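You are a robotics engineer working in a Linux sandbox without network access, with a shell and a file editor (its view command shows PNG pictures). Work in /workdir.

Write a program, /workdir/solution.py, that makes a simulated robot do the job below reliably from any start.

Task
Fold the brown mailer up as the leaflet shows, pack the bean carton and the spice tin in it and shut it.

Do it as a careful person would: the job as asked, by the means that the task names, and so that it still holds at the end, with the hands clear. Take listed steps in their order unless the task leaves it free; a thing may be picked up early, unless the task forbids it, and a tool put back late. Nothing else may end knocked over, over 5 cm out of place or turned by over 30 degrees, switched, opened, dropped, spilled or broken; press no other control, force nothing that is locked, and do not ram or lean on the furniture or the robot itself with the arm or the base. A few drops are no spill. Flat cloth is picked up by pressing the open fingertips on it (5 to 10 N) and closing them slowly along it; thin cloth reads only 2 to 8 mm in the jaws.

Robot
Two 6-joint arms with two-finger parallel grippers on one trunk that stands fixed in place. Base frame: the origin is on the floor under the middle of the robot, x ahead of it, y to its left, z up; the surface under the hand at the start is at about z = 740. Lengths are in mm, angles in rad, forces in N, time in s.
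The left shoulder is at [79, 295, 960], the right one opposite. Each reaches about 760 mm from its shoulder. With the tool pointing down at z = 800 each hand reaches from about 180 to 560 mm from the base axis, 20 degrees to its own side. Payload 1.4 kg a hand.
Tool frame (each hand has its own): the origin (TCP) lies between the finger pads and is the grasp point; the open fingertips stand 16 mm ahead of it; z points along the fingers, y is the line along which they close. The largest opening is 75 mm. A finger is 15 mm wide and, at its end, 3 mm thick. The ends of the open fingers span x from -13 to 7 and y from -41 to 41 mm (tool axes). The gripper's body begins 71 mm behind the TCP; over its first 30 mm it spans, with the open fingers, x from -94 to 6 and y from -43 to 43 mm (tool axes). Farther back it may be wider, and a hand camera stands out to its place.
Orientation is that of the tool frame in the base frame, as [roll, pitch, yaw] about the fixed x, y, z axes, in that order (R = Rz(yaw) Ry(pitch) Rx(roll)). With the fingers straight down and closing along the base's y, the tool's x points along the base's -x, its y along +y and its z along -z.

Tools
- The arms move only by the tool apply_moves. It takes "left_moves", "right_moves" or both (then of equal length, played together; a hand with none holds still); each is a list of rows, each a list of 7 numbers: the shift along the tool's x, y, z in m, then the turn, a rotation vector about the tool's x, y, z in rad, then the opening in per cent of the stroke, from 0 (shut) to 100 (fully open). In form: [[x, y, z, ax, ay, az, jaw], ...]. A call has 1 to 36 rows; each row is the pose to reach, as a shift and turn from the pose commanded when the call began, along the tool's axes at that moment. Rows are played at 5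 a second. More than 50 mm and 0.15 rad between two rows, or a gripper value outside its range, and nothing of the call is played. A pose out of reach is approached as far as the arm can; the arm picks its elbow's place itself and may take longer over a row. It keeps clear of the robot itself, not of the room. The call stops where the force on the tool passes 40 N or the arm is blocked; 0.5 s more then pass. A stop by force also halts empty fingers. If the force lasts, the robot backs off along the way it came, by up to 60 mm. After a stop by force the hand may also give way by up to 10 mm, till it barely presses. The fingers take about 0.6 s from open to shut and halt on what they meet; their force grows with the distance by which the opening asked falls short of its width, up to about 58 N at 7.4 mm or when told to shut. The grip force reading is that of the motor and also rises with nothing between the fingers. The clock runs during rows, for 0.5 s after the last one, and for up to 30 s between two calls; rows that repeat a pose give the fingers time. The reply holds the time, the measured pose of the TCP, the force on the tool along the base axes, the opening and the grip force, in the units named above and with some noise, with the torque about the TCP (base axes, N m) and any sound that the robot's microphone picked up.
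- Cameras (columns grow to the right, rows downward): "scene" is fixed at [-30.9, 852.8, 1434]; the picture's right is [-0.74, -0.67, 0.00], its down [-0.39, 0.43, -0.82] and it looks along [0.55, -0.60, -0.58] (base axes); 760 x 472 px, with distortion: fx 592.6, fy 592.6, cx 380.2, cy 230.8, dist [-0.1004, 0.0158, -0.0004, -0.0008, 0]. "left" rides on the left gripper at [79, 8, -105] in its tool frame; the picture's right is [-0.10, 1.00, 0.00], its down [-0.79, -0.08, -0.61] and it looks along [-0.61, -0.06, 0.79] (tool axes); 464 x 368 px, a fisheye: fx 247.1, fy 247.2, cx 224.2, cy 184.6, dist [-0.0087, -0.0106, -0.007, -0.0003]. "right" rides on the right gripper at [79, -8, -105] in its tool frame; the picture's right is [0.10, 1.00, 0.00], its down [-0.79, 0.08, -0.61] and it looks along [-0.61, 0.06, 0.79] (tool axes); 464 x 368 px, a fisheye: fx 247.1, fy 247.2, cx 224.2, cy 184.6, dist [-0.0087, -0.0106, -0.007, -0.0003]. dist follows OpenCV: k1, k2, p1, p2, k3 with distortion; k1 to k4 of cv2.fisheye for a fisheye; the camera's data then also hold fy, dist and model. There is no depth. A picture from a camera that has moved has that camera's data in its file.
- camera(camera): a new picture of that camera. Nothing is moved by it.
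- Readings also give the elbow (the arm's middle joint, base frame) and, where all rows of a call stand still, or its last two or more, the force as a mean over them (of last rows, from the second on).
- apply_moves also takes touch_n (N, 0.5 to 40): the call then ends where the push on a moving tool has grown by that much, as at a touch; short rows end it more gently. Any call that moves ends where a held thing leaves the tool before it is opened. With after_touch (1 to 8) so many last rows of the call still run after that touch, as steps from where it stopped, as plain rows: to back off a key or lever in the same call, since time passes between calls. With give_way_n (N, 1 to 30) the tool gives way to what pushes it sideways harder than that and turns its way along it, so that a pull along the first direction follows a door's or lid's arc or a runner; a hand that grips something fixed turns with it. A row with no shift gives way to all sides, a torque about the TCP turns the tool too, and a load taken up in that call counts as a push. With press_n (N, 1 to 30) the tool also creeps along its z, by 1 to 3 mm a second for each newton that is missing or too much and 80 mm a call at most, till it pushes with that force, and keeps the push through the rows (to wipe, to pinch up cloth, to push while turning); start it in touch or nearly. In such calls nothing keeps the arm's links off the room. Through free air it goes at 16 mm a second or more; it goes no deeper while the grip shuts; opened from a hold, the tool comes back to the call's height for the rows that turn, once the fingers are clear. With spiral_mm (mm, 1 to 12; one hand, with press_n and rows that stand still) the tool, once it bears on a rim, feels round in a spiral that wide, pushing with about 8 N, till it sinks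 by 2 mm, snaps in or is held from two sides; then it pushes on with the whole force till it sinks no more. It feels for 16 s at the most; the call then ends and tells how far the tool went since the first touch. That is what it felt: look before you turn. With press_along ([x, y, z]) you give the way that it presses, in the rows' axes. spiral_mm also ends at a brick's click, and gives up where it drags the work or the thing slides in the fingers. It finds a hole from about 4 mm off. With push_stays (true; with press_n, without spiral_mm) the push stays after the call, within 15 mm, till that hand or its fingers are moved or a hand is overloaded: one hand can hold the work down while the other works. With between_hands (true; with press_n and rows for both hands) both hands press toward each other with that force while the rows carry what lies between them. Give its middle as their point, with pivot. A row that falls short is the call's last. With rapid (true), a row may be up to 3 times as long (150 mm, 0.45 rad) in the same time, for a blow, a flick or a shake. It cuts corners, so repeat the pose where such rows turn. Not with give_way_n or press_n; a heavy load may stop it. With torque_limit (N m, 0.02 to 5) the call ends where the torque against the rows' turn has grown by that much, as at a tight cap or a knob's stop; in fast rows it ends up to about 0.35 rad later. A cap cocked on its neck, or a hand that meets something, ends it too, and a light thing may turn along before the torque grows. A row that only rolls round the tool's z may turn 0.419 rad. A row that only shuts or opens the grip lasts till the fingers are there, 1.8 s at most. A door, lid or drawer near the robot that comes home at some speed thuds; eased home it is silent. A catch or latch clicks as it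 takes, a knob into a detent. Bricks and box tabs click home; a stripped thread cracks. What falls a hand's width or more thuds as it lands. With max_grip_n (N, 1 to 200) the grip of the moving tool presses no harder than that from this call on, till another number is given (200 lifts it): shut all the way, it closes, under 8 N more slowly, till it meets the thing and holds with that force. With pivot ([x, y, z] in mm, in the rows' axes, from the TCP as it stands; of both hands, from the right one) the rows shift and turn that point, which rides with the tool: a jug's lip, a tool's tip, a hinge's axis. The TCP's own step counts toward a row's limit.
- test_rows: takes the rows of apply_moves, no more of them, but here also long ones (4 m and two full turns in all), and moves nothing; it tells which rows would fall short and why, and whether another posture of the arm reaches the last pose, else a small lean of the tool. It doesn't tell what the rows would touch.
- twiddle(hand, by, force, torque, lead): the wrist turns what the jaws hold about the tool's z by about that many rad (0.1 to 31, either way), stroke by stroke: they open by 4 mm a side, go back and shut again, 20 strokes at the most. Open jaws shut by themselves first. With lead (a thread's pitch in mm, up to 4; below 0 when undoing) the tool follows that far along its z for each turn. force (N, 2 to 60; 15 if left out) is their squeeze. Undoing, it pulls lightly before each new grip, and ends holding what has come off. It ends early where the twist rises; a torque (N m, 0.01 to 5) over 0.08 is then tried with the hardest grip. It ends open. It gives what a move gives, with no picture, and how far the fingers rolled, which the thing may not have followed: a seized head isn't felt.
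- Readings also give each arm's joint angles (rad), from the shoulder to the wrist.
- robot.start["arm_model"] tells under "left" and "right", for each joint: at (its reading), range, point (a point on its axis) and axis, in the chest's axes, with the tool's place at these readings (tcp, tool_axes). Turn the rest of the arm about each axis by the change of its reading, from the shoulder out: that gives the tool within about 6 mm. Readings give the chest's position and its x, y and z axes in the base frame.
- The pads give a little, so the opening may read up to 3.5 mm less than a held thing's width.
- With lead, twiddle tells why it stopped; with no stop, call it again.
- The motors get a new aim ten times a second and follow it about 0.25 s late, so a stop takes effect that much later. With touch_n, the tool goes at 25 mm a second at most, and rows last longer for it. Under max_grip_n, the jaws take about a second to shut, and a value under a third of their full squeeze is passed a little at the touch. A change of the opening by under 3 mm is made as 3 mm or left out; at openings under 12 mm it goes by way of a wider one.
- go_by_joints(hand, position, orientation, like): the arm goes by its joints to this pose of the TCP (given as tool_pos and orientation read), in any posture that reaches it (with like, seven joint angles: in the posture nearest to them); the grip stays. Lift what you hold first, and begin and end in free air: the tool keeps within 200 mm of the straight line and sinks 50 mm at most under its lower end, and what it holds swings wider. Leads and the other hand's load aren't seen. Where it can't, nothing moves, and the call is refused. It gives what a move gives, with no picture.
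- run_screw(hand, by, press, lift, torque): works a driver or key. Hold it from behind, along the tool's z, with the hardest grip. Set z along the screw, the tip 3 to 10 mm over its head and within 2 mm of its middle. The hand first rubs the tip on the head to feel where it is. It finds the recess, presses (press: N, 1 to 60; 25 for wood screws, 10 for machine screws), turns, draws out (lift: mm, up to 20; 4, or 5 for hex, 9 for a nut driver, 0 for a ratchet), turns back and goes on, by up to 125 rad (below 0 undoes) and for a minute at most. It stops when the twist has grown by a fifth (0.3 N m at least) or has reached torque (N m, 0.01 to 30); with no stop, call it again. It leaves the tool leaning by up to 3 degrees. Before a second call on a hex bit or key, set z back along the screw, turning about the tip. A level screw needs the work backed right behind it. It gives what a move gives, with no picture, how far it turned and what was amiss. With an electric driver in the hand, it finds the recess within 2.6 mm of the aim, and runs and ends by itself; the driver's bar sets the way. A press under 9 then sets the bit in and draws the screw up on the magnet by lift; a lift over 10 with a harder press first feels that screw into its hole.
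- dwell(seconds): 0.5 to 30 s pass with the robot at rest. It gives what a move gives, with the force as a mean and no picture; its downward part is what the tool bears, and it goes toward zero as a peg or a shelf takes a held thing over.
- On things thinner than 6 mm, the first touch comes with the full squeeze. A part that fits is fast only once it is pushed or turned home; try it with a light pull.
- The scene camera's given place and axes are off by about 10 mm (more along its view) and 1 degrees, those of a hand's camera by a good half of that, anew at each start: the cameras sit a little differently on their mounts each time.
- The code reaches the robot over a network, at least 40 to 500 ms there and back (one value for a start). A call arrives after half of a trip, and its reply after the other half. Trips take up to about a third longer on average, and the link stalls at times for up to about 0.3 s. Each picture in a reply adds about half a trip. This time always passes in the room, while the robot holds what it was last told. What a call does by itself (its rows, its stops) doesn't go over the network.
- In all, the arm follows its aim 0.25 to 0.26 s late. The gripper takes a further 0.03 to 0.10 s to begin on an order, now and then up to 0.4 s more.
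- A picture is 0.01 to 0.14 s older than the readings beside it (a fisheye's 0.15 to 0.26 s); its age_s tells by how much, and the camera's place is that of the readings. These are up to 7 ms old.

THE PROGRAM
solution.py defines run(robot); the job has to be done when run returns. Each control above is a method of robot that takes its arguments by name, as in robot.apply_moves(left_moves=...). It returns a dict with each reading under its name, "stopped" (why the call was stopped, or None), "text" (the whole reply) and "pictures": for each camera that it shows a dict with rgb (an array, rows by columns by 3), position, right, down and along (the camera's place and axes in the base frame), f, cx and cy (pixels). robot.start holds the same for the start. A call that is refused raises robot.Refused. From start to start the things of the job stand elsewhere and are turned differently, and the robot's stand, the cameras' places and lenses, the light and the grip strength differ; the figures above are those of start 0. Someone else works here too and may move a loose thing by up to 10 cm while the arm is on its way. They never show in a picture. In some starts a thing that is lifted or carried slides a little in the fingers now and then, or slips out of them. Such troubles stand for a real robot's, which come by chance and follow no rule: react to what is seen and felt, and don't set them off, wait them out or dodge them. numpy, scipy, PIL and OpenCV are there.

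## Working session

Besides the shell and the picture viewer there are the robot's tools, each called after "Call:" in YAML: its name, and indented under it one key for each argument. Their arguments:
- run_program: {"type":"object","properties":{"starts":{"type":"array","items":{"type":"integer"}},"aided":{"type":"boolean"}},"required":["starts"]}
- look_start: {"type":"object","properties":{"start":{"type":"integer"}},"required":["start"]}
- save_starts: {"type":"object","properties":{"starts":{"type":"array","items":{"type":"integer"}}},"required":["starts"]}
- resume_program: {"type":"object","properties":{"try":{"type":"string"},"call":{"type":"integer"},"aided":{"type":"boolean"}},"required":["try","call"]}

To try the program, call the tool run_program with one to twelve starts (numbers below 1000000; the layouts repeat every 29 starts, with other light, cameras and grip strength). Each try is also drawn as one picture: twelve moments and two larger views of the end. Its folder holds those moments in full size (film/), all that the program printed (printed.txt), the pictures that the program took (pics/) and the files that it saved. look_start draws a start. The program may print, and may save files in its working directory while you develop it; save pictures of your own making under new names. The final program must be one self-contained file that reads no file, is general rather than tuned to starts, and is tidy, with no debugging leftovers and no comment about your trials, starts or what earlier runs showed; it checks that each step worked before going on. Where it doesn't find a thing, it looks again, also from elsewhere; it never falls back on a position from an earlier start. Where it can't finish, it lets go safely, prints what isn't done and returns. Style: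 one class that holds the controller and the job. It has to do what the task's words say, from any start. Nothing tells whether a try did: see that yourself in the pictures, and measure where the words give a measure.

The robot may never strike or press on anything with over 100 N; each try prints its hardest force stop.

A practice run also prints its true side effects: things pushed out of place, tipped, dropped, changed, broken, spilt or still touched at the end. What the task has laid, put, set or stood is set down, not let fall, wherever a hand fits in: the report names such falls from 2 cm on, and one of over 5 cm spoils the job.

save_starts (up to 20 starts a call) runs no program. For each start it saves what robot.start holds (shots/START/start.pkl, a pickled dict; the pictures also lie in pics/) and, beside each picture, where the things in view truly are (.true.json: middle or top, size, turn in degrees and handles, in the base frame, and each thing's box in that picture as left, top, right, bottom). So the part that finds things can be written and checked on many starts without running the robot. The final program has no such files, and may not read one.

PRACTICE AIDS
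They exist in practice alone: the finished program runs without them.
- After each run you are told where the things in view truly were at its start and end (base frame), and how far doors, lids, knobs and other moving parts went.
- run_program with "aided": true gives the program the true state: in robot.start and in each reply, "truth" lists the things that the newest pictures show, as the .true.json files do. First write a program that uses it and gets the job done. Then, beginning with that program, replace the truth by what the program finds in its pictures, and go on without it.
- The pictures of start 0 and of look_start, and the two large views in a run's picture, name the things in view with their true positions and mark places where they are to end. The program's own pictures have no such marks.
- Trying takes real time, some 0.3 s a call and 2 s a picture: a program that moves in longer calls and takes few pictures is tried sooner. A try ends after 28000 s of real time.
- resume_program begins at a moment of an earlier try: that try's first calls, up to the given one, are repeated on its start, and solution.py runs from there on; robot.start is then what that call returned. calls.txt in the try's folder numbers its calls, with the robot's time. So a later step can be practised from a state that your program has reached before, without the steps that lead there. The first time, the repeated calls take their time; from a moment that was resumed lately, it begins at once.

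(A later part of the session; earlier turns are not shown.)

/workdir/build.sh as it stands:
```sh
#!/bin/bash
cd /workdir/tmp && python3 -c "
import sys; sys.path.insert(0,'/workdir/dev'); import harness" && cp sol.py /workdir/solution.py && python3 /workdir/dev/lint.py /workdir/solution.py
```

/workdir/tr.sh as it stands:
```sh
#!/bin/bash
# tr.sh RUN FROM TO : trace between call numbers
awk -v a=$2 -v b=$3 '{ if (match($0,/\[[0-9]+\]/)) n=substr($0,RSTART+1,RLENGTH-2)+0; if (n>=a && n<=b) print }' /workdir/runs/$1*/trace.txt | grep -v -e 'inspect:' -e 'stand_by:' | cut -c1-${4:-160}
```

```bash
cd /workdir && ls && ./build.sh && wc -l src/* && ./tr.sh 173_start207 380 540 170
```

```text
build.sh
dev
mk.sh
pics
runs
shots
sol.py
solution.py
src
start0
tl.sh
tmp
tr.sh
unused top []
unused def __init__
undefined set()
attrs set, never read set()
long [] lines 2135
   185 src/00_head.py
   118 src/10_model.py
   382 src/20_sight.py
   110 src/25_track.py
   302 src/30_motion.py
   144 src/40_look.py
    91 src/45_plan.py
   234 src/50_job.py
   322 src/60_close.py
   239 src/70_steps.py
  2127 total
[380] view_mailer:1222 r(132 -61 314.4) F(-1 2 1) g74.4/0 | 
[381] view_mailer:1223 r(131 -62 313.8) F(-0 2 2) g74.4/0 | 
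[383] track | 
   seen off (1 -1 0.6) front 80/80 bearR 84/84 fearR 81/83 back 75/74
== 7 fold the left ears in [383]
[384] pin:1095 r(-38 -10 47.1) F(-1 -1 2) | 
   land right 3.5 [-2. -2. 10.]
[389] pin:1096 r(-40 -12 0.3) F(-1 -3 21) | 441 -84 741 -83 
[390] pin:1096 r(-39 -12 0.5) F(-1 -3 19) | 
[391] fold_ear:1487 l(197 114 42.8) F(1 -3 2) | 
[392] fold_ear:1488 l(129 114 28.6) F(2 -3 3) | 
[393] fold_ear:1489 l(60 48 14.4) F(2 -2 3) | bearL=164
[394] fold_ear:1490 l(206 13 69.7) F(-1 0 -2) | bearL=84
[395] fold_ear:1487 l(195 -114 44.2) F(1 2 -2) | 
[396] fold_ear:1488 l(130 -121 23.4) F(6 -7 5) | 442 -85 741 -83 front=82 fearL=-40
[397] fold_ear:1489 l(64 -37 17.8) F(0 2 2) | 448 -88 741 -85 fearL=155
[398] fold_ear:1490 l(205 -8 69.7) F(-1 2 -1) | fearL=80
[399] unpin:1105 r(-37 -8 22.0) F(0 -0 -1) | 
[401] view_mailer:1222 l(58 -35 274.1) F(1 1 -0) g74.7/0 | 
[402] view_mailer:1223 l(58 -35 274.1) F(0 -0 0) g74.7/0 | 
[405] view_mailer:1222 l(139 -8 303.9) F(-2 4 2) g74.7/0 | 
[406] view_mailer:1223 l(138 -8 304.0) F(-3 4 3) g74.7/0 | 
[410] view_mailer:1222 r(-25 -43 279.0) F(-2 -4 -3) g74.7/0 | 
[411] view_mailer:1223 r(-25 -43 279.0) F(-1 -3 -2) g74.7/0 | 
[414] view_mailer:1222 r(-126 -55 313.2) F(1 0 -1) g74.7/0 | 
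[415] view_mailer:1223 r(-126 -56 313.2) F(1 0 -1) g74.7/0 | 
[417] track | 
   seen off (1 -1 -0.2) front 83/82 fearL 1/80 back 75/74 bearL 85/84
== 7 fold the left ears in [417]
[418] pin:1095 r(-38 -10 48.5) F(-0 1 2) | 
   land right 3.3 [-4. -2. 12.]
[423] pin:1096 r(-40 -12 -0.0) F(-1 -2 21) | 
[424] pin:1096 r(-40 -11 0.6) F(1 -2 19) | 
[425] fold_ear:1487 l(195 -117 44.5) F(0 0 2) | 
[426] fold_ear:1488 l(129 -116 22.1) F(-0 -0 3) | 
[427] fold_ear:1489 l(64 -37 17.2) F(2 0 1) | fearL=145
[428] fold_ear:1490 l(204 -8 70.0) F(-1 2 -1) | fearL=81
[429] unpin:1105 r(-38 -8 22.4) F(1 -0 -1) | 
[431] view_mailer:1222 l(80 -42 281.6) F(-1 2 1) g74.7/0 | 
[432] view_mailer:1223 l(80 -42 281.6) F(-1 1 1) g74.7/0 | 
[435] view_mailer:1222 l(138 -14 305.2) F(-2 3 2) g74.7/0 | 
[436] view_mailer:1223 l(138 -14 305.3) F(-2 4 3) g74.7/0 | 
[440] view_mailer:1222 r(-25 -39 279.2) F(0 -1 0) g75.1/0 | 
[441] view_mailer:1223 r(-25 -39 279.2) F(-1 -1 -0) g75.1/0 | 
[444] view_mailer:1222 r(-129 -49 312.0) F(-0 -1 -2) g75.1/0 | 
[445] view_mailer:1223 r(-128 -50 312.1) F(0 0 -1) g75.1/0 | 
[447] track | 
   seen off (0 -0 -0.2) front 84/82 fearL 0/81 back 75/74 bearL 84/84
== 7 fold the left ears in [447]
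[448] pin:1095 r(-39 -10 48.5) F(1 1 1) | 
   land right 3.1 [-4. -0. 10.]
[453] pin:1096 r(-40 -12 0.3) F(-0 -1 19) | 
[454] pin:1096 r(-40 -13 -0.4) F(-0 -2 21) | 
[455] fold_ear:1487 l(195 -117 44.0) F(0 0 0) | 
[456] fold_ear:1488 l(130 -115 21.3) F(1 -1 2) | 
[457] fold_ear:1489 l(65 -38 16.1) F(1 0 1) | fearL=146
[458] fold_ear:1490 l(205 -7 69.0) F(-0 2 -1) | fearL=82
[459] unpin:1105 r(-37 -8 22.0) F(1 -0 -1) | 
[461] view_mailer:1222 l(80 -41 279.1) F(-2 1 0) g74.4/0 | 
[462] view_mailer:1223 l(80 -41 279.1) F(-2 2 1) g74.4/0 | 
[465] view_mailer:1222 l(139 -13 303.5) F(-0 -0 -2) g74.4/0 | 
[466] view_mailer:1223 l(139 -13 305.0) F(-0 -0 -1) g74.4/0 | 
[470] view_mailer:1222 r(-26 -41 278.2) F(-0 -2 -1) g74.7/0 | 
[471] view_mailer:1223 r(-26 -41 278.2) F(-2 -2 -1) g74.7/0 | 
[474] view_mailer:1222 r(-129 -48 312.4) F(1 0 -2) g74.7/0 | 
[475] view_mailer:1223 r(-128 -48 312.5) F(0 0 -1) g74.7/0 | 
[477] track | 
   seen off (1 -1 -0.2) front 84/82 fearL 0/82 back 75/74 bearL 85/84
== 7 fold the left ears in [477]
[478] pin:1095 r(-39 -10 47.8) F(0 -0 2) | 
   land right 3.3 [-3. -2. 11.]
[483] pin:1096 r(-40 -12 0.2) F(-1 -0 21) | 
[484] pin:1096 r(-41 -11 0.7) F(-0 -1 19) | 
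[485] fold_ear:1487 l(196 -117 41.3) F(1 0 2) | 
[486] fold_ear:1488 l(129 -114 21.1) F(-0 -1 1) | 
[487] fold_ear:1489 l(64 -38 16.3) F(2 2 2) | fearL=146
[488] fold_ear:1490 l(205 -6 69.2) F(-0 2 -1) | fearL=82
[489] unpin:1105 r(-37 -9 22.2) F(-0 -0 -2) | 
[491] view_mailer:1222 l(79 -41 280.4) F(-3 1 1) g74.4/0 | 
[492] view_mailer:1223 l(79 -41 281.3) F(-2 2 1) g74.4/0 | 
[495] view_mailer:1222 l(139 -12 304.8) F(-2 4 2) g74.4/0 | 
[496] view_mailer:1223 l(139 -12 304.3) F(-2 4 2) g74.4/0 | 
[500] view_mailer:1222 r(-26 -39 280.0) F(-2 -3 -2) g75.1/0 | 
[501] view_mailer:1223 r(-26 -39 279.2) F(-2 -3 -2) g75.1/0 | 
[504] view_mailer:1222 r(-128 -48 314.1) F(0 -2 -1) g75.1/0 | 
[505] view_mailer:1223 r(-129 -49 314.1) F(0 -0 -0) g75.1/0 | 
[507] track | 
   seen off (1 -1 -0.2) front 84/82 fearL 1/82 back 75/74 bearL 85/84
== 7 fold the left ears in [507]
[508] pin:1095 r(-38 -11 46.7) F(-0 -0 2) | 
   land right 3.5 [-4. -2. 11.]
[513] pin:1096 r(-39 -12 0.1) F(-1 -2 22) | 
[514] pin:1096 r(-39 -12 0.7) F(-1 -3 18) | 
[515] fold_ear:1487 l(195 -117 43.3) F(0 0 2) | 
[516] fold_ear:1488 l(129 -115 22.4) F(-0 -1 3) | 
[517] fold_ear:1489 l(64 -38 15.9) F(0 1 0) | fearL=147
[518] fold_ear:1490 l(205 -7 69.5) F(-1 2 -2) | fearL=83
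[519] unpin:1105 r(-37 -10 22.1) F(0 1 -2) | 
[521] view_mailer:1222 l(81 -41 278.8) F(-1 1 -1) g75.1/0 | 
[522] view_mailer:1223 l(81 -41 278.8) F(-1 1 -0) g75.1/0 | 
[525] view_mailer:1222 l(140 -13 304.3) F(1 -0 -1) g75.1/0 | 
[526] view_mailer:1223 l(140 -13 304.9) F(0 -1 -2) g75.1/0 | 
[530] view_mailer:1222 r(-25 -40 277.3) F(1 3 2) g74.7/0 | 
[531] view_mailer:1223 r(-25 -41 277.3) F(1 3 2) g74.7/0 | 
[534] view_mailer:1222 r(-128 -48 313.5) F(-0 2 1) g74.7/0 | 
[535] view_mailer:1223 r(-128 -48 313.8) F(0 1 -0) g74.7/0 | 
[537] track | 
   seen off (1 -1 -0.2) front 83/82 fearL 0/83 back 75/74 bearL 85/84
SNAG again and again: fold the left ears in
[537] end | 448 -88 741 -85 front=82 bearR=84 fearL=83 fearR=83 back=74 lid=-2 bearL=84
```

```bash
cd /workdir && cat src/00_head.py src/10_model.py src/25_track.py src/40_look.py
```

```text
"""Folds a roll-end mailer up from its flat blank, packs a carton and a tin in it and shuts it.

Lengths are in mm, forces in N, angles in degrees (joint angles in rad). The mailer's own frame
lies on the table under the middle of its floor, y toward the lid and x toward its right side.
"""
import re
from collections import Counter, namedtuple
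from contextlib import suppress
from copy import deepcopy
from functools import partial
from itertools import permutations, product
from types import SimpleNamespace

import cv2
import numpy as np
from numpy.lib.stride_tricks import sliding_window_view
from numpy.linalg import inv, norm
from scipy.linalg import block_diag
from scipy.ndimage import map_coordinates
from scipy.sparse.csgraph import shortest_path
from scipy.spatial import KDTree
from scipy.spatial.distance import cdist
from scipy.spatial.transform import Rotation

HANDS = ('left', 'right')
SIDES = (1, -1)
TABLE = 740.0
UP = np.array([0.0, 0.0, 1.0])
TIP = np.array([5.0, 0.0, 16.0])                    # the fingertips' middle in the tool frame
STROKE = 75.0
JOINTS = [0, 1, 3, 4, 5, 6]                         # the readings that belong to real joints
STIFFNESS = np.array([300, 330, 330, 16, 16, 9.0])  # N m per rad
FRICTION = np.radians([.07, .3, .17, .8, .8, .7])   # how far a joint trails its command
SAG = np.radians([0, 0, 0, .45, 0, -.15])
WRIST = np.array([[88, 0, -122, 18], [-45, 0, -235, 48], [-112, 0, -175, 33], [-44, 0, -80, 50]])
TRUNK = 178                                         # the balls of WRIST stay ahead of this x
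LEVERS = np.array([400, 350, 300, 200, 170, 110.0])  # how far a rad of each joint moves the hand
LINK_BALLS = np.array([(1.5, 50), (1.75, 53), (2, 66), (2.25, 58), (2.5, 50), (2.75, 52), (3, 47),
                       (4, 52), (5, 35)])           # place along the chain of joints, radius
HAND_BALLS = np.array([(-44, 0, -130, 32), (-68, 18, -86, 33), (-20, 18, -86, 33), (45, 0, -120, 16),
                       (84, 0, -120, 20), (-24, 10, -42, 28), (-6, 4, -10, 15), (3, 1, 10, 6.0)])
DETOURS = ((0, 40, 0), (0, 110, 0), (0, 200, 0), (50, 0, 0), (120, 0, 0), (120, 80, 0), (0, 0, 70),
           (0, 60, 150), (0, 160, 150))             # back along the fingers, up, outward
SHORTFALL = r'(left|right) hand out of reach.*?row (\d+).*?short by ([\d.]+) mm and ([\d.]+) rad'

Way = namedtuple('Way', 'axes tip force gap')


class Snag(Exception):
    """A step has not worked."""


def vec(*values):
    return np.array(values, float)


def unit(v):
    return np.asarray(v, float) / norm(v)


def cos_sin(degrees):
    return np.cos(np.radians(degrees)), np.sin(np.radians(degrees))


def wrap(degrees):
    return (degrees + 180) % 360 - 180


def spin(vector):
    return cv2.Rodrigues(np.asarray(vector, float))[0]


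def unspin(axes):
    return Rotation.from_matrix(axes).as_rotvec()


def rx(degrees):
    return spin([np.radians(degrees), 0, 0])


def ry(degrees):
    return spin([0, np.radians(degrees), 0])


def rz(degrees):
    return spin([0, 0, np.radians(degrees)])


def pose(axes=np.eye(3), origin=(0, 0, 0)):
    matrix = np.eye(4)
    matrix[:3, :3], matrix[:3, 3] = axes, origin
    return matrix


def flat_pose(x, y, yaw):
    return pose(rz(yaw), (x, y, TABLE))


def yaw_of(frame):
    return np.degrees(np.arctan2(frame[1, 0], frame[0, 0]))


def twist(six):
    return pose(spin(six[3:]), six[:3])


def untwist(frame):
    return np.r_[frame[:3, 3], unspin(frame[:3, :3])]


def hinged(point, axis, degrees):
    axes = spin(np.radians(degrees) * np.asarray(axis, float))
    return pose(axes, point - axes @ point)


def apply(frame, points):
    return np.asarray(points, float) @ frame[:3, :3].T + frame[:3, 3]


def aim(azimuth, tilt):
    """Tool axes whose fingers lean by tilt from straight down toward the azimuth."""
    return rz(azimuth) @ ry(-tilt) @ np.diag([-1.0, 1, -1])


def shifted(way, step):
    return way._replace(tip=way.tip + step)


def blend(a, b, share):
    """The way that lies this share of the way from a to b."""
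    return Way(a.axes @ spin(share * unspin(a.axes.T @ b.axes)),
               *(u + share * (v - u) for u, v in zip(a[1:], b[1:])))


def chain(arm, q):
    """The tool's pose at these joint angles, and the joints' axes and places."""
    frame, axes, points = np.eye(4), [], []
    for axis, point, angle in zip(arm.axes, arm.points, q - arm.zero):
        axes.append(frame[:3, :3] @ axis)
        points.append(apply(frame, point))
        frame = frame @ hinged(point, axis, np.degrees(angle))
    return frame @ arm.tool, np.array(axes), np.array(points)


def forward(arm, q):
    return chain(arm, q)[0]


def jacobian(frame, axes, points):
    return np.r_[np.cross(axes, frame[:3, 3] - points).T, axes.T]


def way_at(arm, q):
    frame = forward(arm, q)
    return Way(frame[:3, :3], apply(frame, TIP) + arm.shift, np.zeros(3), None)


def balls(arm, q, gap):
    """Middles and radii of balls that cover the arm, from the shoulder out to the fingertips."""
    frame, _, points = chain(arm, q)
    links = np.transpose([np.interp(LINK_BALLS[:, 0], range(6), values) for values in points.T])
    half = HAND_BALLS + np.outer(HAND_BALLS[:, 2] > -50, (0, gap / 2, 0, 0))
    hand = np.r_[half, half * (1, -1, 1, 1)]
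    return np.r_[links, apply(frame, hand[:, :3])] + arm.shift, np.r_[LINK_BALLS[:, 1], hand[:, 3]]


def inverse(arm, way, q=None):
    """Joint angles that put the fingertips at the way, if need be a little turned, or None."""
    origin = way.tip - way.axes @ TIP
    if q is None:
        bearing = np.arctan2(*(origin - arm.points[0])[1::-1])
        q = vec(bearing * arm.axes[0, 2], .7, 1.4, 1, 1.57, 0)
    low, high = arm.limits.T + arm.bias + [[.04], [-.04]]
    for count in range(70):
        frame, axes, points = chain(arm, q)
        weight = np.repeat([1, 200 if count < 40 else 25], 3)
        error = np.r_[way.tip - apply(frame, TIP), unspin(way.axes @ frame[:3, :3].T)]
        if norm(weight * error) < .05:
            return q
        slopes = jacobian(frame @ pose(origin=TIP), axes, points) * weight[:, None]
        urge = slopes.T @ (weight * error)
        free = ((q > low) | (urge > 0)) & ((q < high) | (urge < 0))
        step = np.linalg.solve((slopes * free).T @ (slopes * free) + 25 * np.eye(6), urge * free)
        q = np.clip(q + step * .4 / max(.4, np.abs(step).max()), low, high)
    return q if norm(error[:3]) < 1.5 and norm(error[3:]) < .15 else None
def orthonormal(matrix):
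    left, _, right = np.linalg.svd(matrix)
    return left @ right


def camera_pose(picture):
    axes = np.c_[picture['right'], picture['down'], picture['along']]
    return pose(orthonormal(axes), picture['position'])


def mirrored(outline):
    return [(-x, y) for x, y in outline[::-1]]


def make_panels():
    """Each panel's parent, a point and the axis of its hinge, and its outline in the blank."""
    middle = {
        'floor': (None, 0, [(103.3, -61.6), (103.3, 61.6)]),
        'front': ('floor', -61.6, [(10, -129), (100, -129), (100, -61.6)]),
        'back': ('floor', 61.7, [(100, 61.7), (100, 129.6)]),
        'lid': ('back', 129.6, [(92, 129.6), (92, 249.3)]),
        'tuck': ('lid', 249.3, [(86, 249.3), (86, 292), (81, 304), (69, 310.5)])}
    sides = {
        'front ear': ('front', 100, [(100, -128), (131, -125), (155.5, -112), (155.5, -67),
                                     (100, -66)]),
        'back ear': ('back', 100, [(100, 66), (155.5, 67), (155.5, 112), (131, 125), (100, 128)]),
        'wing': ('lid', 92, [(92, 133), (110, 140.2), (122.3, 149.5), (133.3, 161.5), (143, 174.8),
                             (149, 185), (149, 222), (92, 243)]),
        'outer': ('floor', 103.3, [(103.3, -62), (171.3, -62), (171.3, 62), (103.3, 62)]),
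        'ridge': ('outer', 171.3, [(171.3, -58.5), (178, -58.5), (178, 58.5), (171.3, 58.5)]),
        'inner': ('ridge', 178, [(178, -58.5), (242, -55.7), (242, -45), (245, -42), (245, -23),
                                 (242, -20), (242, 20), (245, 23), (245, 42), (242, 45),
                                 (242, 55.7), (178, 58.5)])}
    panels = {name: (parent, vec(0, y, 0), vec(np.sign(y), 0, 0), np.array(half + mirrored(half)))
              for name, (parent, y, half) in middle.items()}
    for name, (parent, x, outline) in sides.items():
        for side in (1, -1):
            panels[name, side] = ((parent, side) if parent in sides else parent,
                                  vec(side * x, 0, 0), vec(0, -side, 0),
                                  np.array(outline if side > 0 else mirrored(outline)))
    return panels


PANELS = make_panels()
HINGES = list(PANELS)[1:]
WALLS = {-1: 'front', 1: 'back'}
SPOTS = [vec(x, y, 3) for x, y in ((0, -75), (0, 0), (0, 70), (0, 135), (0, 190), (0, 245),
                                   (-120, 0), (120, 0), (-180, 0), (180, 0))]   # to slide the blank by
BENCH = flat_pose(435, 0, -90)
BERTH = flat_pose(423, 0, -90)
STATION = 410           # at this x, a side of the blank can rise past the robot's mounting plate
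BOWS = [vec(x, side * y) for x, y in ((0, 0), (0, 50), (-25, 100), (-40, 150)) for side in (-1, 1)]
UNDER_LID = ((57, 335, 60), (57, 330, 7), (57, 275, 7), (70, 262, 60), (74, 240, 105), (74, 214, 133),
             (74, 191, 98), (72, 155, 45), (67, 139, 23), (63, 124, 9))    # lean, y and z
WALL_ROOM = [(-47, -190), (60, -190), (140, 330), (140, 400), (20, 460), (-47, 460)]
SIDE_ROOM = [(226, -125), (385, -58), (385, 45), (305, 95)]    # what the hands sweep, low down


def panel_frames(folds):
    """Each panel's middle plane in the mailer's frame."""
    frames = {'floor': pose(origin=1.5 * UP)}
    for name in HINGES:
        parent, point, axis, _ = PANELS[name]
        frames[name] = frames[parent] @ hinged(point, axis, folds[name])
    return frames


def side_wall(side):
    return [(name, side) for name in ('outer', 'ridge', 'inner')]


def ears(side):
    return [(f'{wall} ear', side) for wall in WALLS.values()]


def between(start, goal):
    """Poses on the table that lead from the start to the goal in small steps."""
    turn = wrap(yaw_of(goal) - yaw_of(start))
    count = 1 + int(max(norm(goal[:3, 3] - start[:3, 3]), 3.5 * abs(turn)) / 14)
    return [pose(rz(turn * share) @ start[:3, :3], (start + share * (goal - start))[:3, 3])
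            for share in np.linspace(0, 1, count + 1)]


def across(lean, tilt=10):
    """Fingers that close along the mailer's y, leaning to its front by lean and to its left."""
    return rx(-lean) @ aim(180, tilt)


def along(lean, tilt):
    """Fingers that close along the mailer's x, leaning to its left by lean and to its back."""
    return ry(lean) @ aim(90, tilt)


def in_plane(slant):
    """Fingers that straddle the lid or the tuck from above, slanting in from its right side."""
    return rz(-slant) @ rx(90)


OVER = 138              # from this angle on, the finger that bends a wall also holds the floor down
SUNK = 33               # from this angle of the lid on, its wings dip into the box
TUCKED = 120            # bent less, the tuck misses the box; bent much more, it no longer holds the lid
PIN = along(0, 40)      # the bulk of a hand that pins the floor thus faces the lid

Item = namedtuple('Item', 'name colour size corner hand tilt berth lean squeeze')
TIN = Item('spice tin', 'red', (76, 50, 18), 5, 'right', 35, (58, 6, 90), -9, 16)
CARTON = Item('bean carton', 'cream', (110, 55, 23), .5, 'left', 22, (-27, 17, 0), 17, 11)
ITEMS = (TIN, CARTON)
SIGNS = ((TIN, 'red', 1500), (CARTON, 'cream', 2000), (CARTON, 'blue', 200))    # least square mm
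PRINT = ((0, 0, 110, 55, .4), (-44, 0, 21.5, 55, -.6), (9.5, -3.7, 73, 7.5, 0), (9.5, -17.7, 63, 4.5, .2),
         (-2, 13, 10, 10, -.6), (10.5, 17.3, 10, 10, -.6), (23, 13, 10, 10, -.6))  # middle, size, shade

Step = namedtuple('Step', 'name done act hinges')
TRIES = 5

Flap = namedtuple('Flap', 'name spot inset slants push lean')
WING = Flap(('wing', 1), (134, 181), 0, (55, 72), 4, 9)
TUCK = Flap('tuck', (30, 294), 10, (45, 45), 6.5, 6)
CLAMP = WING._replace(spot=(114, 194), slants=(72, 72))
RIMS = shape_of(BLANK, step=9)
CORNER = vec(260, 150)
LABELS = np.max([painted((480, 520), [outline + CORNER]) * number
                 for number, outline in enumerate(BLANK, 1)], 0)     # the blank's panels, by the mm
LOOPS = np.concatenate([np.c_[np.roll(part, 1), np.roll(part, -1)]   # each rim point's neighbours
                        for part in split(RIMS, np.arange(len(RIMS.points)))])
ROLLS = ((0, 0, 0), (45, 10, 0), (50, 40, 65), (90, 90, 90))       # how a side wall may come to rest


def clues(view):
    """The view's brown pixels, counted for, its other pixels, counted against, and its edges."""
    brown = np.nan_to_num(2 * likeness(view, 'brown') - 1)
    down, right = np.gradient(view.tones[2])
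    slopes = cv2.GaussianBlur(np.dstack([right ** 2, 2 * right * down, down ** 2]), (0, 0), 1)
    return SimpleNamespace(lens=view.lens, inward=inv(view.camera), brown=np.float32(brown),
                           shown=np.pad(~view.hidden & (view.tones[2] > 2.8), 1),
                           slopes=np.pad(slopes, ((1, 1), (1, 1), (0, 0))))


def in_sight(points, frames):
    """Which of the points no panel hides from the camera, all given in the camera's frame."""
    rays = points @ frames[:, :3, :3]
    eyes = inv(frames)[:, None, :3, 3]
    shares = -eyes[..., 2] / (rays[..., 2] + 1e-9)
    hits = np.clip(eyes[..., :2] + shares[..., None] * rays[..., :2] + CORNER + .5, 0, (519, 479)).astype(int)
    struck = LABELS[hits[..., 1], hits[..., 0]] == np.arange(1, len(frames) + 1)[:, None]
    return ~(struck & (shares > 0) & (shares < .992)).any(0)


def support(clue, frames):
    """How well the mailer, with its panels in these frames, explains a view; in pixels."""
    frames = clue.inward @ frames
    points = placed(RIMS, frames)
    pixels = project(clue.lens, points)
    mask = painted(clue.brown.shape, split(RIMS, pixels))
    area = cv2.mean(clue.brown, mask)[0] * cv2.countNonZero(mask)
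    column, row = np.clip(pixels + 1.5, 0, vec(*clue.shown.shape[::-1]) - 1).astype(int).T
    u, v = (pixels[LOOPS[:, 0]] - pixels[LOOPS[:, 1]]).T / 2
    length = np.hypot(u, v) + 1e-9
    crosswise, lengthwise = (np.sqrt(np.abs((clue.slopes[row, column] * np.c_[a * a, a * b, b * b]).sum(1)))
                             for a, b in ((v, -u), (u, v)))
    edges = (ramp((crosswise - lengthwise) / length, 0, .05) - .3) * length
    return area + 4 * edges[clue.shown[row, column] & in_sight(points, frames)].sum()


def climb(score, state, moves, sizes):
    """The state after steps of these sizes along the moves, for as long as the score rises."""
    best = score(state)
    for size, move, way in product(sizes, moves, (1, -1)):
        while (value := score(state + way * size * move)) > best:
            best, state = value, state + way * size * move
    return state


def confined(folds):
    """The folds as the walls allow them: a lid that is nearly shut has its flaps against them."""
    if folds['lid'] < 70:
        return folds
    lid = min(folds['lid'], 91)
    return {**folds, 'lid': lid, 'tuck': 179.5 - lid, ('wing', 1): 89, ('wing', -1): 89}


def fit_mailer(views, box, folds, hinges):
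    """The mailer's pose and folds that best explain the views, and the share of edges that agree.

    It may lie a hand's width from the box given; of its folds, only the hinges named may differ.
    """
    def unpack(state):
        return nudged(box, *state[:3] * (1, 1, .3)), confined({**folds, **dict(zip(hinges, state[3:]))})

    def framed(state):
        place, angles = unpack(state)
        return place @ np.array(list(panel_frames(angles).values()))

    def score(state):
        frames = framed(state)
        doubt = 3 * np.minimum(np.abs(state - expected)[3:], 40).sum()
        return sum(support(clue, frames) for clue in evidence) - doubt

    def bent(angles):
        return np.r_[state[:3], [angles.get(name, old) for name, old in zip(hinges, state[3:])]]

    def arrange(change):
        frames = framed(state + change)
        return [(clue.lens, clue.inward @ frames) for clue in evidence]

    evidence, expected = list(map(clues, views)), vec(0, 0, 0, *map(folds.get, hinges))
    shifts, bends = np.split(np.eye(len(expected)), [3])
    grid = product((-70, 0, 70), (-70, 0, 70), range(-140, 141, 70))
    state = max((expected + shift @ shifts for shift in grid), key=score)
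    state = climb(score, state, shifts, (24, 12, 6))
    for side in SIDES:
        state = max([state] + [bent(dict(zip(side_wall(side), angles))) for angles in ROLLS], key=score)
    moves = [*shifts, *bends] + [bends[hinges.index(PANELS[name][0])] - bend
                                 for name, bend in zip(hinges, bends) if PANELS[name][0] in hinges]
    for sizes in ((6, 3), (3, 1.5)):
        for name in hinges:
            state = max([state] + [bent({name: angle}) for angle in range(-30, 125, 5)], key=score)
        state = climb(score, state, moves, sizes)
    change, agreed = fit_edges([(likeness(view, 'brown'), MAILER) for view in views], arrange,
                               np.full(len(state), 5.0), (8, 5, 3, 3))
    return *unpack(state + change), agreed


def shown_inside(colour, view, box):
    """How many square mm of the colour the view shows in the open box."""
    opening, square = (project(view.lens, apply(inv(view.camera) @ box, points)) for points in (
        sampled(PANELS['floor'][3] * .9) + 66 * UP, [(0, 0, 22), (10, 0, 22), (10, 10, 22), (0, 10, 22)]))
    coloured = likeness(view, colour)[painted(view.hidden.shape, [opening]) > 0] > .6
    return 100 * coloured.sum() / cv2.contourArea(np.float32(square))

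    # ---- Looking

    def view(self, hand):
        """A picture from the hand at rest."""
        self.call('dwell', seconds=.5)
        return self.develop(SimpleNamespace(hand=hand, rgb=self.picture(hand)['rgb'],
                                            q=self.read_joints(hand), gap=self.read_gap(hand)))

    def develop(self, view):
        """Give the view its camera's pose and its colours, as far as the hand is known."""
        arm = self.arms[view.hand]
        view.lens, view.camera = arm.lens, camera_at(arm, view.q)
        view.hidden = hand_mask(view.rgb.shape[:2], arm.lens, arm.mount, view.gap)
        view.tones = tones(view.rgb) - arm.grey[:, None, None]
        return view

    def calibrate(self, views):
        """Learn from views of the flat blank where it lies and where the hands truly are."""
        def arms_with(change):
            return {hand: corrected(self.arms[hand], own)
                    for hand, own in zip(HANDS, np.split(change[3:], 2))}

        def arrange(change):
            arms, blank = arms_with(change), nudged(box, *change[:3]) @ pose(origin=1.5 * UP)
            return ([(arm.lens, [inv(arm.mount)]) for arm in arms.values()]
                    + [(arms[view.hand].lens, [inv(camera_at(arms[view.hand], view.q)) @ blank])
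                       for view in views])

        sights = []
        for hand, arm in self.arms.items():
            own = [view for view in views if view.hand == hand]
            sights.append(finger_sight(own))
            change, _ = fit_edges(sights[-1:], lambda change: [(arm.lens, [inv(twist(change) @ arm.mount)])],
                                  MOUNT_SPREAD, (28, 14, 7, 3))
            arm.mount = twist(change) @ arm.mount
            arm.grey = arm.grey + table_tone([self.develop(view) for view in own])
        views = [self.develop(view) for view in views]
        box, _ = best_poses(plan_scores(plan_evidence(views, 'brown'), BLANK))[0]
        sights += [(likeness(view, 'brown'), MAILER) for view in views]
        change, agreed = fit_edges(sights, arrange, np.r_[30, 30, 6, ARM_SPREAD, ARM_SPREAD],
                                   (36, 24, 16, 10, 6, 3, 3))
        self.box, self.arms = nudged(box, *change[:3]), arms_with(change)
        return agreed

    def look_around(self, hand, spots):
        """Views from spots that are given for the left hand."""
        side, views = 1 if hand == 'left' else -1, []
        for x, y, z, azimuth, tilt in spots:
            self.jump(hand, Way(aim(side * azimuth, tilt), vec(x, side * y, z), np.zeros(3), None))
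            views.append(self.view(hand))
        self.stand_by(hand)
        return views

    def stand_by(self, hand):
        self.jump(hand, Way(aim(0, 0), vec(310, 330 if hand == 'left' else -330, 940), np.zeros(3), None))

    def survey(self):
        """Find the blank, the table's free top and the items."""
        self.stand_by('right')
        for _ in range(3):
            arms = deepcopy(self.arms)
            views = [view for hand in HANDS for view in self.look_around(hand, SURVEY)]
            if self.calibrate(views) > .6:
                break
            for hand in HANDS:
                self.arms[hand] = arms[hand]
                self.arms[hand].told = self.read_pose(hand)
        else:
            raise Snag('the blank is not to be seen')
        for hand in HANDS:
            self.settle(hand)
        self.map_table([self.develop(view) for view in views])
        self.choose_places()

    def map_table(self, views):
        """Find the items, and chart how far the table's edges and the furniture are."""
        table, self.edge = bare_table(views, covered([self.box], BLANK))
        ahead = PLAN[..., 0] - self.edge
        self.area = self.top = grown(table, 130) & (ahead > -20)
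        for item in ITEMS:
            self.places[item] = self.locate(item, views, self.area)
            if self.places[item] is not None:
                table = table | grown(covered([self.places[item]], [footprint(item)]), 45)
        holes = cv2.connectedComponents(np.uint8(table == 0))[1]
        table = table | (np.bincount(holes.ravel())[holes] < 1200)
        self.table, self.top = depth_in(table & (ahead > 0)), grown(table, 35)
        self.room = depth_in(table | (ahead < 70)) - depth_in((table == 0) & (ahead >= 70))

    def locate(self, item, views, area):
        """Where the item lies on this area, or None; its colour alone counts only on the table's top."""
        place = find_print(views, area) if item == CARTON else None
        return find_block(item, views, area & self.top) if place is None else place

    def vantage(self, hand, target, offset):
        """A way from which the camera, about the offset from the target, has it in clear view."""
        arm = self.arms[hand]
        for drop, share in product((0, 30, 60), np.linspace(0, 1, 9)):
            spot = target + offset - drop * UP
            spot = spot + share * (vec(310, arm.points[0, 1], spot[2]) - spot)
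            ray = target - spot
            axes = aim(np.degrees(np.arctan2(ray[1], ray[0])),
                       np.degrees(np.arctan2(norm(ray[:2]), -ray[2])) - 16)
            way = Way(axes, spot + axes @ (TIP - arm.mount[:3, 3]), np.zeros(3), STROKE)
            if self.reaches(hand, way, .12):
                return way
        raise Snag('there is no place to look from')

    def view_mailer(self):
        """Views of the whole mailer from both sides."""
        points = apply(self.box, placed(MAILER, list(panel_frames(self.folds).values())))
        middle, views = (points.min(0) + points.max(0)) / 2, []
        for hand, side in zip(HANDS, SIDES):
            self.stand_by(HANDS[side > 0])
            for x, y, z in ((-170, 90, 360), (-100, 260, 375)):
                offset = vec(max(x, 250 - middle[0]), side * y, TABLE + z - middle[2])
                self.jump(hand, self.vantage(hand, middle, offset))
                self.play({hand: [shifted(self.arms[hand].way, self.arms[hand].shift)]}, hold=1)
                views.append(self.view(hand))
        return views

    def inspect(self, hinges):
        """See where the mailer is, how these hinges stand and what lies in it."""
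        for _ in range(2):
            expected, views = self.box, self.view_mailer()
            box, folds, agreed = fit_mailer(views, self.box, self.folds, hinges)
            if agreed < .35:
                box, folds, agreed = fit_mailer(views, self.box, self.folds, HINGES)
            if agreed < .25:
                raise Snag('the mailer is not to be made out')
            self.box, self.folds = box, folds
            if self.off(expected) < 60:
                break
        for side in filter(self.rolled, SIDES):
            self.folds.update(dict.fromkeys([*side_wall(side), *ears(side), *WALLS.values()], 89.7))
        for (item, colour, size), view in product(SIGNS, views):
            if self.places[item] is None and self.rolled(1) and shown_inside(colour, view, self.box) > size:
                self.packed.add(item)

    def height(self, name):
        """How high the far edge of a panel stands above the table."""
        outline = solid(PANELS[name][3])
        far = outline[norm(np.cross(outline - PANELS[name][1], PANELS[name][2]), axis=1).argmax()]
        return apply(panel_frames(self.folds)[name], far)[2] - 1.5
```

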